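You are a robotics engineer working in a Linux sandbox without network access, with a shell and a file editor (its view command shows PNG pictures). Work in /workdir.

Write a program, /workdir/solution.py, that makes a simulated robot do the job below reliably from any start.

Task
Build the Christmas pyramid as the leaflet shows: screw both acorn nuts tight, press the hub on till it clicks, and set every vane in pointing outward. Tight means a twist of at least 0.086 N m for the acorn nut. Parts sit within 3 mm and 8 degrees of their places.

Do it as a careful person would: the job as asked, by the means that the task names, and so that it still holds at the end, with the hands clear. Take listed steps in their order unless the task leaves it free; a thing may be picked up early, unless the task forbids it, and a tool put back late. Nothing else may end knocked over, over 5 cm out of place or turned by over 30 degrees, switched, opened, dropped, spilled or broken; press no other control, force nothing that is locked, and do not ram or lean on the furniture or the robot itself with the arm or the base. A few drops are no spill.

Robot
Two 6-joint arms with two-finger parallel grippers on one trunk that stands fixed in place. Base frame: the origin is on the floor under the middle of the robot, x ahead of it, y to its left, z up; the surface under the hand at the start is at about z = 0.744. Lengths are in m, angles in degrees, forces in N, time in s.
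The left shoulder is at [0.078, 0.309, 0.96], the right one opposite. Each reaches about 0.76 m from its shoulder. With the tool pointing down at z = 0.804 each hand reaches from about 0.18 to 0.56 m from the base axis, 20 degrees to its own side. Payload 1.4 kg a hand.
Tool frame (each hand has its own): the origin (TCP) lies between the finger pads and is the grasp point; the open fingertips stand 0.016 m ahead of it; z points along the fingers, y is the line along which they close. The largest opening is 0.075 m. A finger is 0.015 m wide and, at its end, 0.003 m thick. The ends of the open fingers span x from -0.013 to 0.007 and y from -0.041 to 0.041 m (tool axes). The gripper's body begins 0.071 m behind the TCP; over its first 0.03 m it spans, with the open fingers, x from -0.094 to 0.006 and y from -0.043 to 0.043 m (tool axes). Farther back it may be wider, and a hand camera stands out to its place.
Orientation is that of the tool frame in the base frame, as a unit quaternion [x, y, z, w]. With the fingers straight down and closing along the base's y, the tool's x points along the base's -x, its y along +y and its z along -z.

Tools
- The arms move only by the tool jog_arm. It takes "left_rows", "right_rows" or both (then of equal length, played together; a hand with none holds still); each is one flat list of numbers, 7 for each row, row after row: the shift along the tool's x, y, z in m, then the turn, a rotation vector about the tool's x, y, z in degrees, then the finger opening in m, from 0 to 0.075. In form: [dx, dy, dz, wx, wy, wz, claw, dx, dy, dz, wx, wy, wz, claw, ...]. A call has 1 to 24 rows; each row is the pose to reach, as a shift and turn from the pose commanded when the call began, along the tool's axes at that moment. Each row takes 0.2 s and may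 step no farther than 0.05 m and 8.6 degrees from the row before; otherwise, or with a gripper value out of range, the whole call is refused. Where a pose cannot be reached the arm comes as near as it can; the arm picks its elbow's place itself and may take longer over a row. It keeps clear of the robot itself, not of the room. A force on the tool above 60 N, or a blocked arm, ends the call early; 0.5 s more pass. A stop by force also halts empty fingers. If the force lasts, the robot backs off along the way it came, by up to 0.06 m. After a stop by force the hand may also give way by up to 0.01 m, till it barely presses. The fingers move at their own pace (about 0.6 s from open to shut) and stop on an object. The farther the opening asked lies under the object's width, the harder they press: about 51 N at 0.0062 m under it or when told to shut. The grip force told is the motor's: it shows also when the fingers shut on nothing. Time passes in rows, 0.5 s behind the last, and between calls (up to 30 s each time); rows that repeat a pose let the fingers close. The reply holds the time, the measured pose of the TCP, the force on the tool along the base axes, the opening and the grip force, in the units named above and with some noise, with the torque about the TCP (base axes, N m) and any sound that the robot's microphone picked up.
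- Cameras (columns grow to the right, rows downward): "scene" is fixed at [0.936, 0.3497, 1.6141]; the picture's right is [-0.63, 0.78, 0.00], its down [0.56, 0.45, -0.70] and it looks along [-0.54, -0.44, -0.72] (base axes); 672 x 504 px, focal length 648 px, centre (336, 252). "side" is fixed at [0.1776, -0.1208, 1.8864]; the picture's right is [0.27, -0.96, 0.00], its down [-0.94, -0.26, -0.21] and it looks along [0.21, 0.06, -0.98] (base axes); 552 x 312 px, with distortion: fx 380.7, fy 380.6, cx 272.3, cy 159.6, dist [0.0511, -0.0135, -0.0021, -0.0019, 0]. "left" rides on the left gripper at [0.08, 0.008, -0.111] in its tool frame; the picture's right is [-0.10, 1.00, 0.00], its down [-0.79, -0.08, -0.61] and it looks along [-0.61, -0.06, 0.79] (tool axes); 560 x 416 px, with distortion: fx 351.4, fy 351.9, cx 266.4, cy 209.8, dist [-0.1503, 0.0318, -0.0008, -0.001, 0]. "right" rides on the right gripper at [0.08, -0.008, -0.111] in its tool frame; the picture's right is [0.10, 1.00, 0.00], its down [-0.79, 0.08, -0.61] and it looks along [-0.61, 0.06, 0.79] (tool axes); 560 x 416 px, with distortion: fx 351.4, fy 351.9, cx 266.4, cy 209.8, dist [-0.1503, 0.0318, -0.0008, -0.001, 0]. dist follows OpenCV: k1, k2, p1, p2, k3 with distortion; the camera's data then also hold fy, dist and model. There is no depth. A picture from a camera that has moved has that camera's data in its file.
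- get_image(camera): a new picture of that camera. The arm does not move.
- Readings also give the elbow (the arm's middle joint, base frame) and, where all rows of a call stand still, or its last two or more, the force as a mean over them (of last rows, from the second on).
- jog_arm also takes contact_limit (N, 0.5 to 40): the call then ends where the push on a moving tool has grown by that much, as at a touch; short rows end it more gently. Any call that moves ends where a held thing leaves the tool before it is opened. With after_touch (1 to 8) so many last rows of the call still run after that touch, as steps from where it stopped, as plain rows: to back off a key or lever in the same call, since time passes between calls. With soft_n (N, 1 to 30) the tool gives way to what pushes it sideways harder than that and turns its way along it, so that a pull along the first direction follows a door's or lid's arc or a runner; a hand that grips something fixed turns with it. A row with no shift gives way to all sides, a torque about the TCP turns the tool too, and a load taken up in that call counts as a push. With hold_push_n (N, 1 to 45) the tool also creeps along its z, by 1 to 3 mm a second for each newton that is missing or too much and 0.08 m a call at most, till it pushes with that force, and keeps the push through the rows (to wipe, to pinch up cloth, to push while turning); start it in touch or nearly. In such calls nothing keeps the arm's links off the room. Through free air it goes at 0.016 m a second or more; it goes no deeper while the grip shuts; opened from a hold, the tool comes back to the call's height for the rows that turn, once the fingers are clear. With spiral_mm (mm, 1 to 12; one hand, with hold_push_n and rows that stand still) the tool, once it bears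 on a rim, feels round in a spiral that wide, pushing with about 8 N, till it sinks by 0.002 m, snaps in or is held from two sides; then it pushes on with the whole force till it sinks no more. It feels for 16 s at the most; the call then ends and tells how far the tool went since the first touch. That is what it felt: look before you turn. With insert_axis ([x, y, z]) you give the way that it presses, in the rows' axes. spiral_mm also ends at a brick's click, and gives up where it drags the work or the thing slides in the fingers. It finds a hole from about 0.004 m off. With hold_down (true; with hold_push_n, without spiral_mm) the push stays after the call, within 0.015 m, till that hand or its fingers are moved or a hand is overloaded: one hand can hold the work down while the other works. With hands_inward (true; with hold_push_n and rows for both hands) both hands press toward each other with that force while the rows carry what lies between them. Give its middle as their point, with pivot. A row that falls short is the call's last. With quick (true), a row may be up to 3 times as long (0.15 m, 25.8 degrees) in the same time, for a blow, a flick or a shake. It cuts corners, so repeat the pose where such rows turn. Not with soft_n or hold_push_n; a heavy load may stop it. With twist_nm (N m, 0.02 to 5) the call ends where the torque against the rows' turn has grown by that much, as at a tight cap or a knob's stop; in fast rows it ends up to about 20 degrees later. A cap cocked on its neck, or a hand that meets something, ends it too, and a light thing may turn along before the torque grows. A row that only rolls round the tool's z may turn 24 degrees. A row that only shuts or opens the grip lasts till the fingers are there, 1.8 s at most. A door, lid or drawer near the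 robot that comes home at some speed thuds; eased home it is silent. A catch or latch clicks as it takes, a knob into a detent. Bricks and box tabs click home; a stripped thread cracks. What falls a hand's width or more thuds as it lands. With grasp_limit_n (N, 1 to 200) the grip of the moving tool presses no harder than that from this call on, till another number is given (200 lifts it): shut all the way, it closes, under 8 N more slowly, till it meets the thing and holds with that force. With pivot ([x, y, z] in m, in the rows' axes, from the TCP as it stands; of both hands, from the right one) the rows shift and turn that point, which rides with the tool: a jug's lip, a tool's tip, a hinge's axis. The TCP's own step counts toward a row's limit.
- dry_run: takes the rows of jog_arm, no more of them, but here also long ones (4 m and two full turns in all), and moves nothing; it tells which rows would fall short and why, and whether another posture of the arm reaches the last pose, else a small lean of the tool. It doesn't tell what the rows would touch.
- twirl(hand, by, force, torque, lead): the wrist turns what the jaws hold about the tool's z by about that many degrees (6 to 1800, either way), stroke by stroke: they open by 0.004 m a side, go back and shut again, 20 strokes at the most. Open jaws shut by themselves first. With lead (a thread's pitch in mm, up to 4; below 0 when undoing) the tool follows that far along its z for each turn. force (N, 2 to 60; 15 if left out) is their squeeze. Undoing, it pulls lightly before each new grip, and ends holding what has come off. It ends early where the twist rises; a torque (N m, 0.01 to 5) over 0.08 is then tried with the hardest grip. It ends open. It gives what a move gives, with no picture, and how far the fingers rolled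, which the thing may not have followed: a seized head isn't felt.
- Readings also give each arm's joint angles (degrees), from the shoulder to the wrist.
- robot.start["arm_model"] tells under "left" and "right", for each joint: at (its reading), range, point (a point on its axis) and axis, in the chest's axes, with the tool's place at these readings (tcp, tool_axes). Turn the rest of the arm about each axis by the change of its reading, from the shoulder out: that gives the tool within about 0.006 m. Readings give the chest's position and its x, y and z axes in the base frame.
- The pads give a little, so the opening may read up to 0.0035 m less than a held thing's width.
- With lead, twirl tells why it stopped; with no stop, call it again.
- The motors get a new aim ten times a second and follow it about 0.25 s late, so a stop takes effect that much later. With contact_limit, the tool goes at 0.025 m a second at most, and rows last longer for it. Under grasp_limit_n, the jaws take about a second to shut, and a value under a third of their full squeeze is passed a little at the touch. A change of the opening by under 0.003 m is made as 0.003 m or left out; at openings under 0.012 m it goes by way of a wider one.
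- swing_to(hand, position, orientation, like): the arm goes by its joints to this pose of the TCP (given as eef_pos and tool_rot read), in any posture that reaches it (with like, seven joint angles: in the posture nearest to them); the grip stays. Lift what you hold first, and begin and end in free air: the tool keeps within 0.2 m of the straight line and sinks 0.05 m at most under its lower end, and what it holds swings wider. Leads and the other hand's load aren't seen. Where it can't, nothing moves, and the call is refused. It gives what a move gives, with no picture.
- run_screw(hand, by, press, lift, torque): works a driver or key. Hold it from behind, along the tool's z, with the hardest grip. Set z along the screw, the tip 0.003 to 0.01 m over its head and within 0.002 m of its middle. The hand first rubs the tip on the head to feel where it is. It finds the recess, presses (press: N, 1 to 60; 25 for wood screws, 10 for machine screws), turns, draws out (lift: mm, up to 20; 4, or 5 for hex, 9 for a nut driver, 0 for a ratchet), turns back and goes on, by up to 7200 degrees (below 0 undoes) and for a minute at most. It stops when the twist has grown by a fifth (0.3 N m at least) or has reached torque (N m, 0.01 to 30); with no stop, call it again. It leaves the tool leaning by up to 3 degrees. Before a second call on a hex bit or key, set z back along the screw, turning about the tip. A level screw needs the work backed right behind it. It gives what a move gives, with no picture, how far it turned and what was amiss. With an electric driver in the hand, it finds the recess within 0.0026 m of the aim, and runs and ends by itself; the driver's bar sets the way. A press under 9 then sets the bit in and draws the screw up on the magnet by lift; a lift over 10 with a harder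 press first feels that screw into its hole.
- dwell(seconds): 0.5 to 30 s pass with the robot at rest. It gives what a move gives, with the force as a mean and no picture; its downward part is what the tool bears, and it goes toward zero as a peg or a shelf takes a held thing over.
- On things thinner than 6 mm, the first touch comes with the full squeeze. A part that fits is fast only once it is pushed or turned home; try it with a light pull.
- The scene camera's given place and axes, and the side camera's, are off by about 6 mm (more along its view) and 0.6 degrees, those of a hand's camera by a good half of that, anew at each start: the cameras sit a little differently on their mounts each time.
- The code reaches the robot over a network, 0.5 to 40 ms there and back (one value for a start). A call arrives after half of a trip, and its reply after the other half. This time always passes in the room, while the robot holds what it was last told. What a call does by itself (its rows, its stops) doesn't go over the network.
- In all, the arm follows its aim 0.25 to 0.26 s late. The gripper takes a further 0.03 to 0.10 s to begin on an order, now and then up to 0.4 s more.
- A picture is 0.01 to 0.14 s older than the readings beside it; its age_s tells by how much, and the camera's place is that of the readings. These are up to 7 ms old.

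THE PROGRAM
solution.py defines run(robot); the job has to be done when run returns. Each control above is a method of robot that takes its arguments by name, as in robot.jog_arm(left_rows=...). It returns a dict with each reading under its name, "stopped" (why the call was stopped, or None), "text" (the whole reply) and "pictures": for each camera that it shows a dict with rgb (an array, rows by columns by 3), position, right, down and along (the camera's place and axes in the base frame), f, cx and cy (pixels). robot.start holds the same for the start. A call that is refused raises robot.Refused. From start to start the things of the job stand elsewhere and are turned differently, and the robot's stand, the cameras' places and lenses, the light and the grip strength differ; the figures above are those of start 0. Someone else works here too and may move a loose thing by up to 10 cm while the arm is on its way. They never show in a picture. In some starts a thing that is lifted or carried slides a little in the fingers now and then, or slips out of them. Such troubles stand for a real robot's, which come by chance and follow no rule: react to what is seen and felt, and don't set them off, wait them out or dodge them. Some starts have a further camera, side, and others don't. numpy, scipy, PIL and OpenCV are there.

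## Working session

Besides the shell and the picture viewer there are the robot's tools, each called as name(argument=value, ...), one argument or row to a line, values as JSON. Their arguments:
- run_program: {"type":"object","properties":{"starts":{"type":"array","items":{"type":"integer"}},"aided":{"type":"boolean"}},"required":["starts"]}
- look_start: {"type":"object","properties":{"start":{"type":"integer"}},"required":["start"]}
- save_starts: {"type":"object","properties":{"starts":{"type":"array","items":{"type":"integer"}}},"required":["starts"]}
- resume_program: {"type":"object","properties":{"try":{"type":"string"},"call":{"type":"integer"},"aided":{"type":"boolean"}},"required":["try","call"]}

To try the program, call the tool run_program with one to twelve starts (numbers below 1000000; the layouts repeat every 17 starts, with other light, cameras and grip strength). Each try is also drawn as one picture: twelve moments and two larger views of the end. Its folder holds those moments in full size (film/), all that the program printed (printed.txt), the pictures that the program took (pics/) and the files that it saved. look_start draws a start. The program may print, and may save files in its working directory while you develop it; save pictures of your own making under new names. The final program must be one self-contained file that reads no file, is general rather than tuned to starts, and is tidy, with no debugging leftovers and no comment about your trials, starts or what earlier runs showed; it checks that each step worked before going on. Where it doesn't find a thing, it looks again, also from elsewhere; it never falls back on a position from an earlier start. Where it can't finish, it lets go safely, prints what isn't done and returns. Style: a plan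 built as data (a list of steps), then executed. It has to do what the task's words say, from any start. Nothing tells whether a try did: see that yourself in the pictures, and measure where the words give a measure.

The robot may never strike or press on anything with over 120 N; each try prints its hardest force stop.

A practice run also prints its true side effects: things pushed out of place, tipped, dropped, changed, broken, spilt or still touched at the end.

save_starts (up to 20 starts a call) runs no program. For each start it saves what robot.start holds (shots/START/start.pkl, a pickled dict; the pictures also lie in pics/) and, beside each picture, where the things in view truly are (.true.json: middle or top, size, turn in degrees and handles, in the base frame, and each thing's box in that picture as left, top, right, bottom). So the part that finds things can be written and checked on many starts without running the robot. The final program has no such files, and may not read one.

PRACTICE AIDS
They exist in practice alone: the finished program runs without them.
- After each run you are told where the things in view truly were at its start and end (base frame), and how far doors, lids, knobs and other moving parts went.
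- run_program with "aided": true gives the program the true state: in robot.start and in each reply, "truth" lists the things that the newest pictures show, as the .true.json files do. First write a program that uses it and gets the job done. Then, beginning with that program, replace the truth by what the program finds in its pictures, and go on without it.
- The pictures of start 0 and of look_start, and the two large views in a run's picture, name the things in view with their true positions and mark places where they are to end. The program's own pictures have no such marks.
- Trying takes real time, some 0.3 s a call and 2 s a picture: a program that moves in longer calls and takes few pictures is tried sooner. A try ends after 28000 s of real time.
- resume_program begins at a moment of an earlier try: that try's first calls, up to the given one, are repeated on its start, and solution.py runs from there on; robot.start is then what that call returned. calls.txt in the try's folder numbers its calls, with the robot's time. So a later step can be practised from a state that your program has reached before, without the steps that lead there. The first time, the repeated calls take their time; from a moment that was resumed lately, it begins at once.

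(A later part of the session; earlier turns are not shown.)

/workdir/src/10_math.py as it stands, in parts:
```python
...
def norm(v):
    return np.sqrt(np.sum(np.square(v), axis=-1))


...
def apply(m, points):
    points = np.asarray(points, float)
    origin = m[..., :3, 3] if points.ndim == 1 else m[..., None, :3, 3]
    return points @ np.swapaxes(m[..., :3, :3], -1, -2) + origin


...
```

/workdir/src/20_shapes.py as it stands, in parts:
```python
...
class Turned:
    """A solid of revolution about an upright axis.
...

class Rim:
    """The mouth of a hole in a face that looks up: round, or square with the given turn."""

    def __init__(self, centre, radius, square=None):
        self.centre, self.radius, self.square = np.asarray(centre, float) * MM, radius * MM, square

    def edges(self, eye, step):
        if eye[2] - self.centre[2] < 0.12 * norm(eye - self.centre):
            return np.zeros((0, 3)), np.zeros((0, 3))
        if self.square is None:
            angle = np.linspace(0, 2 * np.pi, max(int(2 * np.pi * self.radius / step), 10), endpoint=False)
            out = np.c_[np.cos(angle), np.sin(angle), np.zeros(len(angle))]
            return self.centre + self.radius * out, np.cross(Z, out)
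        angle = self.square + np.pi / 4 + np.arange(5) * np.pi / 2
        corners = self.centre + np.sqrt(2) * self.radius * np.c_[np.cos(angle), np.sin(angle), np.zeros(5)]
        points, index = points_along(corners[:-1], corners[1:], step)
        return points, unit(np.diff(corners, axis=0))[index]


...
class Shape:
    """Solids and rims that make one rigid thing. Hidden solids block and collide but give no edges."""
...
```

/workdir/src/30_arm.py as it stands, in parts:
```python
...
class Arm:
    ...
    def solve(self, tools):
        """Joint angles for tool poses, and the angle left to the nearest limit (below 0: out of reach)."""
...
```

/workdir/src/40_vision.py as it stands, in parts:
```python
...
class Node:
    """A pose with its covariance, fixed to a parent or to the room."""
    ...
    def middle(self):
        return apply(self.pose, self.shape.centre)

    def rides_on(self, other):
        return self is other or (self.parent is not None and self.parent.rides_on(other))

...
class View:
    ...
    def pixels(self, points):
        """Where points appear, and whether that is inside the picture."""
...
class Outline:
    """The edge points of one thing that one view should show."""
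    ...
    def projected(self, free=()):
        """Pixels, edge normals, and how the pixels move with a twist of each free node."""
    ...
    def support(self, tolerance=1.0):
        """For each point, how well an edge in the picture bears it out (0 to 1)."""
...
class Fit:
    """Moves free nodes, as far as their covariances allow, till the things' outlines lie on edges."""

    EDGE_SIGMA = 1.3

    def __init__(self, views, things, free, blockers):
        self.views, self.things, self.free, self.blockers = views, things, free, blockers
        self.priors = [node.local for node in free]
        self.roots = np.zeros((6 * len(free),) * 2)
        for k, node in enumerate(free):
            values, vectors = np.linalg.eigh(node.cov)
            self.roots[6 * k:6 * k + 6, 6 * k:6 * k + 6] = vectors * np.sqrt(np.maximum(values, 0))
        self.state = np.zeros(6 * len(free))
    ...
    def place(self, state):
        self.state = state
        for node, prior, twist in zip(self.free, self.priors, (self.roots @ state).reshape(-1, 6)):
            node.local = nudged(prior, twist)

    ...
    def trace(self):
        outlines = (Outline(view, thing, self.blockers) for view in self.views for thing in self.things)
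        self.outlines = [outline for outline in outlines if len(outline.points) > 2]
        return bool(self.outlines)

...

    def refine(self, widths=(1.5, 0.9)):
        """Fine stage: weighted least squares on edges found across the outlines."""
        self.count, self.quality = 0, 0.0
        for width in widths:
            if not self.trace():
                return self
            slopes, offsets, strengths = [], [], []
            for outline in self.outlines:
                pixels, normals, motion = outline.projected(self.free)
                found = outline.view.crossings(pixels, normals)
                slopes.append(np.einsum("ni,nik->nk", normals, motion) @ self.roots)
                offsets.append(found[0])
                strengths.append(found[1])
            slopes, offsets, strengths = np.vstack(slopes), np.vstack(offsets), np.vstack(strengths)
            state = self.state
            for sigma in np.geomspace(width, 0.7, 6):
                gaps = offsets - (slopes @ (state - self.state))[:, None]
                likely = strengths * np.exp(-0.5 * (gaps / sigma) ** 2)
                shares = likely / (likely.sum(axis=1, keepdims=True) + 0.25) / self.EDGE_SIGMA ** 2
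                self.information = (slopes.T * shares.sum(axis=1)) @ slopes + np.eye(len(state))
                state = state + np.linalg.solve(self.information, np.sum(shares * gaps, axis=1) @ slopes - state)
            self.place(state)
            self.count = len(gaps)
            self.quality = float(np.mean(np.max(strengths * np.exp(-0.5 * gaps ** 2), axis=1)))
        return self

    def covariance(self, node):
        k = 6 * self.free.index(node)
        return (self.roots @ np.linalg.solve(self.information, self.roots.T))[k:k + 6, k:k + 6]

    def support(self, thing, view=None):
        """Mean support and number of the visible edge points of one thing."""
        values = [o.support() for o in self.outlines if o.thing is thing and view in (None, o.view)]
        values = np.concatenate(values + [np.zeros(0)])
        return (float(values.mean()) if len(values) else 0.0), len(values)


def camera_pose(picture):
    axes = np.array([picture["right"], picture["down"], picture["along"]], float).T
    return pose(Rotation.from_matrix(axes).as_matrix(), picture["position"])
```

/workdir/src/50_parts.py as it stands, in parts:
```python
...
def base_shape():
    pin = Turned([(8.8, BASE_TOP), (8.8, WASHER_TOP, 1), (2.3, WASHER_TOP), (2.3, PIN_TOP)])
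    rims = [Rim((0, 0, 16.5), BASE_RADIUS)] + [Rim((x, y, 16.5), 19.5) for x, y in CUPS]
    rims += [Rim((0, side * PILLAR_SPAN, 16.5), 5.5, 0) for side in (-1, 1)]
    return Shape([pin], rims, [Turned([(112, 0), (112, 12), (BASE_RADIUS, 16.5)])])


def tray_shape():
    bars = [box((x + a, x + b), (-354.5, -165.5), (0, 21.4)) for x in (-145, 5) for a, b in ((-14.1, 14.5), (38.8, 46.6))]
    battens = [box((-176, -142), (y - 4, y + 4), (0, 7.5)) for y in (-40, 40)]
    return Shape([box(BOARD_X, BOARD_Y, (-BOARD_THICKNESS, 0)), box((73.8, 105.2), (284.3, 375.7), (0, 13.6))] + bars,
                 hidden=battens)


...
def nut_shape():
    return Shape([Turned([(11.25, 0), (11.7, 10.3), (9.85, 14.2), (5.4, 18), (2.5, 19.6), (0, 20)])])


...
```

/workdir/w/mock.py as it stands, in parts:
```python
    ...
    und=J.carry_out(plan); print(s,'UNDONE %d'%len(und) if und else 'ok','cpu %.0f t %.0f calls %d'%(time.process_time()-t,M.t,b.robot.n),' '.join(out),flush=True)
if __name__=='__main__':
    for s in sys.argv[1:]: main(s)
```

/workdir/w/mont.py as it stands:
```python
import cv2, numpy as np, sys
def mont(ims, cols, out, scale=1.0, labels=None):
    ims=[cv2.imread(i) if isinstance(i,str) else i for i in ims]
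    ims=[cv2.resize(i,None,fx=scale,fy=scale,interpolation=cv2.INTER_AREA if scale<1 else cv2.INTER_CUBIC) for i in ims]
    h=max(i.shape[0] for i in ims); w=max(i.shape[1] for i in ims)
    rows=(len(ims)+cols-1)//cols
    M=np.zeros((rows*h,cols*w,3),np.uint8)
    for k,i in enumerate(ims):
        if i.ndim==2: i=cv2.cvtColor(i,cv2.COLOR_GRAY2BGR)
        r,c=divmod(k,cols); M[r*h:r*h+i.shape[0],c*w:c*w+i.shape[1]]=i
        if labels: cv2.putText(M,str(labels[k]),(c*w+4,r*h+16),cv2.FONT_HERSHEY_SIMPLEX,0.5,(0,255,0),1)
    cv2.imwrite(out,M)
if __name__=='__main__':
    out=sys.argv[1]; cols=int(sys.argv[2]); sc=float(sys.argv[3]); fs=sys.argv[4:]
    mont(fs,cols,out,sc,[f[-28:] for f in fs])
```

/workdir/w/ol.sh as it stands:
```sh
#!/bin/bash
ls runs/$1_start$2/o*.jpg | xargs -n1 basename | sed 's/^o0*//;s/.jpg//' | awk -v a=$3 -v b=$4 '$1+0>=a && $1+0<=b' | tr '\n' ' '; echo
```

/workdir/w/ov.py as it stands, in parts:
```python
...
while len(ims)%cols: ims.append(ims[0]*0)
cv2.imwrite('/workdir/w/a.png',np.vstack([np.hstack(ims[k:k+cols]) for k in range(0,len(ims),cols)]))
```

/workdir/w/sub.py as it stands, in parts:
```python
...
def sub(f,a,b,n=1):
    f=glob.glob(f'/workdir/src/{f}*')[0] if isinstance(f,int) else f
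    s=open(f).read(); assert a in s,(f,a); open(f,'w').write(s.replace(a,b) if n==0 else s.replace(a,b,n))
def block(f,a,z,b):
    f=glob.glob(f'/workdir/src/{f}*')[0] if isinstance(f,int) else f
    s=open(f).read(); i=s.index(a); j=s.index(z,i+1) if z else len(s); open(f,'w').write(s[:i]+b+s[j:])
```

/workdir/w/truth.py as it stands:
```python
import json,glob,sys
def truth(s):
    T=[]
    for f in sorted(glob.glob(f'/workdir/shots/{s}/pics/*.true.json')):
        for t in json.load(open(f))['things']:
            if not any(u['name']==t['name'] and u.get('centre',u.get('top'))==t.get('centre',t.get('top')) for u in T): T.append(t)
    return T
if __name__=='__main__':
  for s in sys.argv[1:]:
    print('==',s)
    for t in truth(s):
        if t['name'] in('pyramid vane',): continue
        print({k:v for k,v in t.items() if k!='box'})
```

```bash
cd /workdir && cat > w/crop.py <<'E'
"""crop.py cols size RUN.START:N:name[:k] ...   zoomed crops round a part with the current model"""
from harness import *
def load(run,n):
    r,s=run.split('.'); v,th=pickle.load(open('/workdir/runs/%03d_start%s/v%04d.pkl'%(int(r),s,int(n)),'rb'))
    nodes=[Node(p,shape=tray_shape() if m=='tray' else base_shape(),name=m) if m in('tray','base') else Node(p,shape=KINDS[m].shape,name=m) for m,p in th]
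    return v,nodes
def crop(v,node,nodes,size=300,r=None,tag='',dots=True):
    c=v.pixels(node.middle[None])[0][0]; r=r or 1.25*node.shape.radius*v.focal[0]/norm(node.middle-v.camera.position); s=size/(2*r)
    im=cv2.warpAffine((255*(v.rgb/255)**.8)[...,::-1].astype(np.float32),np.array([[s,0,size/2-s*c[0]],[0,s,size/2-s*c[1]]]),(size,size),flags=cv2.INTER_CUBIC).clip(0,255).astype(np.uint8).copy()
    o=Outline(v,node,nodes)
    if len(o.points) and dots:
        for p,q in zip(o.projected()[0],o.support()): cv2.circle(im,tuple(np.round((p-c)*s+size/2).astype(int)),1,(0,255,0) if q>.4 else (255,255,0),-1)
    cv2.putText(im,tag,(3,13),0,.45,(0,255,255),1); return im
def sheet(ims,cols):
    while len(ims)%cols: ims.append(ims[0]*0)
    cv2.imwrite('/workdir/w/a.png',np.vstack([np.hstack(ims[k:k+cols]) for k in range(0,len(ims),cols)]))
def nearest(v,nodes,name): return min([n for n in nodes if n.name==name],key=lambda n:norm(n.middle-apply(v.camera.pose,[0,0,.16])))
if __name__=='__main__':
    ims=[]
    for a in sys.argv[4:]:
        run,ns=a.split(':')
        for n in ns.split(','):
            v,nodes=load(run,n); ims.append(crop(v,nearest(v,nodes,sys.argv[3].replace('_',' ')),nodes,int(sys.argv[2]),tag=run+':'+n))
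    sheet(ims,int(sys.argv[1]))
E
w/ol.sh 031 44 375 445; python3 w/crop.py 5 300 nut 31.34:480,486,494,505,513 31.35:374 31.44:$(w/ol.sh 031 44 375 445 | tr ' ' '\n' | sed -n '1,2p;6,7p;11,15p' | tr '\n' ',' | sed 's/,*$//')
```

```text
377 384 394 404 409 411 413 420 423 428 430 434 440 
```

View /workdir/w/a.png

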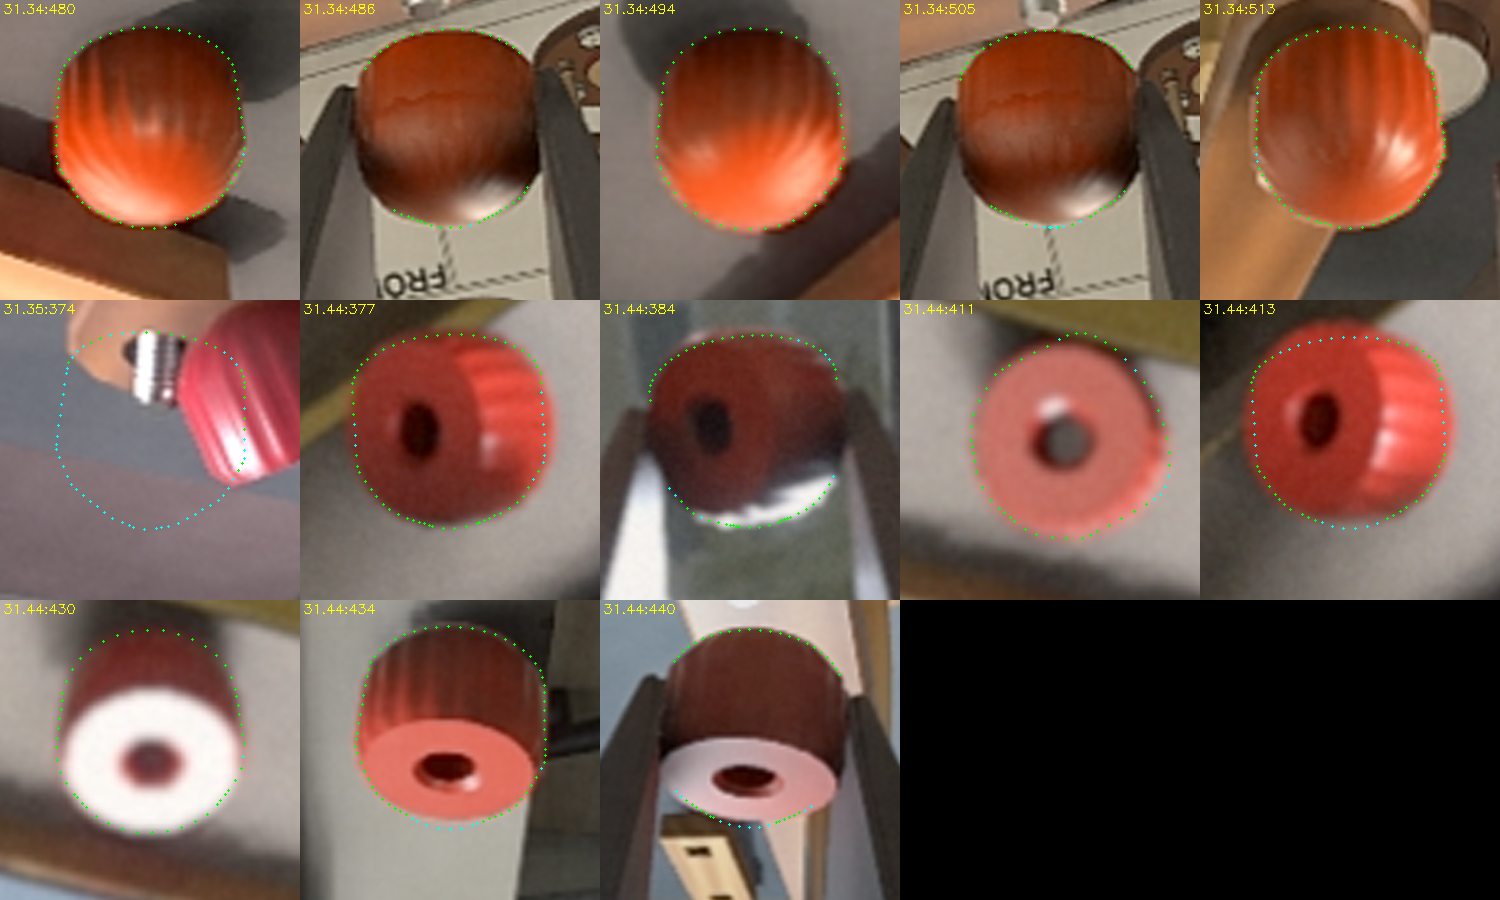

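```bash
cd /workdir && cp -r src bak/src_c5 && cat w/sub.py && cd w && python3 - <<'E'
from sub import *
block(40,'    def refine(self','def camera_pose','''    def refine(self, widths=(1.5, 0.9)):
        """Fine stage: weighted least squares on edges found across the outlines.

        Blur, glare and play put each outline a little off, so each may also shift and swell by itself.
        """
        self.count, self.quality = 0, 0.0
        for width in widths:
            if not self.trace():
                return self
            slopes, slacks, crossings = [], [], []
            for outline in self.outlines:
                pixels, normals, motion = outline.projected(self.free)
                spokes = pixels - pixels.mean(axis=0)
                slopes.append(np.einsum("ni,nik->nk", normals, motion) @ self.roots)
                slacks.append(self.SLACK * np.c_[normals, np.sum(normals * spokes, axis=1) / norm(spokes).mean()])
                crossings.append(outline.view.crossings(pixels, normals))
            slopes, (offsets, strengths) = np.c_[np.vstack(slopes), block_diag(*slacks)], np.hstack(crossings)
            state = start = np.r_[self.state, np.zeros(3 * len(slacks))]
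            for sigma in np.geomspace(width, 0.7, 6):
                gaps = offsets - (slopes @ (state - start))[:, None]
                likely = strengths * np.exp(-0.5 * (gaps / sigma) ** 2)
                shares = likely / (likely.sum(axis=1, keepdims=True) + 0.25) / self.EDGE_SIGMA ** 2
                self.information = (slopes.T * shares.sum(axis=1)) @ slopes + np.eye(len(state))
                state = state + np.linalg.solve(self.information, np.sum(shares * gaps, axis=1) @ slopes - state)
            self.place(state[:len(self.state)])
            self.count = len(gaps)
            self.quality = float(np.mean(np.max(strengths * np.exp(-0.5 * gaps ** 2), axis=1)))
        return self

    @property
    def evidence(self):
        """How many more edge points are borne out than chance would give."""
        return (self.quality - self.CHANCE) * self.count

    def covariance(self, node):
        roots = self.roots[6 * self.free.index(node):][:6]
        return roots @ np.linalg.inv(self.information)[:len(self.state), :len(self.state)] @ roots.T

    def support(self, host):
        """Mean support and number of the visible edge points of a thing and of what rides on it."""
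        values = np.concatenate([o.support() for o in self.outlines if o.thing.rides_on(host)] + [np.zeros(0)])
        return values.sum() / max(len(values), 1), len(values)


''')
sub(40,"    EDGE_SIGMA = 1.3\n","    EDGE_SIGMA, SLACK, CHANCE = 1.3, 0.5, 0.35\n")
block(20,'class Rim:','        if self.square is None','''class Rim:
    """The mouth of a hole in a face that looks up (or down): round, or square with the given turn."""

    def __init__(self, centre, radius, square=None, up=1):
        self.centre, self.radius, self.square, self.up = np.asarray(centre, float) * MM, radius * MM, square, up

    def edges(self, eye, step):
        if self.up * (eye[2] - self.centre[2]) < 0.12 * norm(eye - self.centre):
            return np.zeros((0, 3)), np.zeros((0, 3))
''')
sub(50,"    return Shape([Turned([(11.25, 0), (11.7, 10.3), (9.85, 14.2), (5.4, 18), (2.5, 19.6), (0, 20)])])",
"    body = Turned([(11.25, 0, 1), (11.7, 10.3), (9.85, 14.2), (5.4, 18), (2.5, 19.6), (0, 20)])\n    return Shape([body], [Rim((0, 0, 0), 3.3, up=-1)])")
E
ls *.py | tr '\n' ' '; grep -l "least_squares\|minimize" *.py
```

```text
import glob
def sub(f,a,b,n=1):
    f=glob.glob(f'/workdir/src/{f}*')[0] if isinstance(f,int) else f
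    s=open(f).read(); assert a in s,(f,a); open(f,'w').write(s.replace(a,b) if n==0 else s.replace(a,b,n))
def block(f,a,z,b):
    f=glob.glob(f'/workdir/src/{f}*')[0] if isinstance(f,int) else f
    s=open(f).read(); i=s.index(a); j=s.index(z,i+1) if z else len(s); open(f,'w').write(s[:i]+b+s[j:])
cam0.py crop.py dbg.py dev.py ex.py exp.py g.py harness.py kin.py mock.py mont.py ov.py plot.py pm.py show.py stats.py sub.py t1.py t10.py t11.py t12.py t13.py t14.py t15.py t16.py t17.py t18.py t19.py t2.py t20.py t21.py t22.py t23.py t24.py t25.py t3.py t4.py t5.py t6.py t7.py t8.py t9.py truth.py zoom.py t2.py
t3.py
t5.py
```

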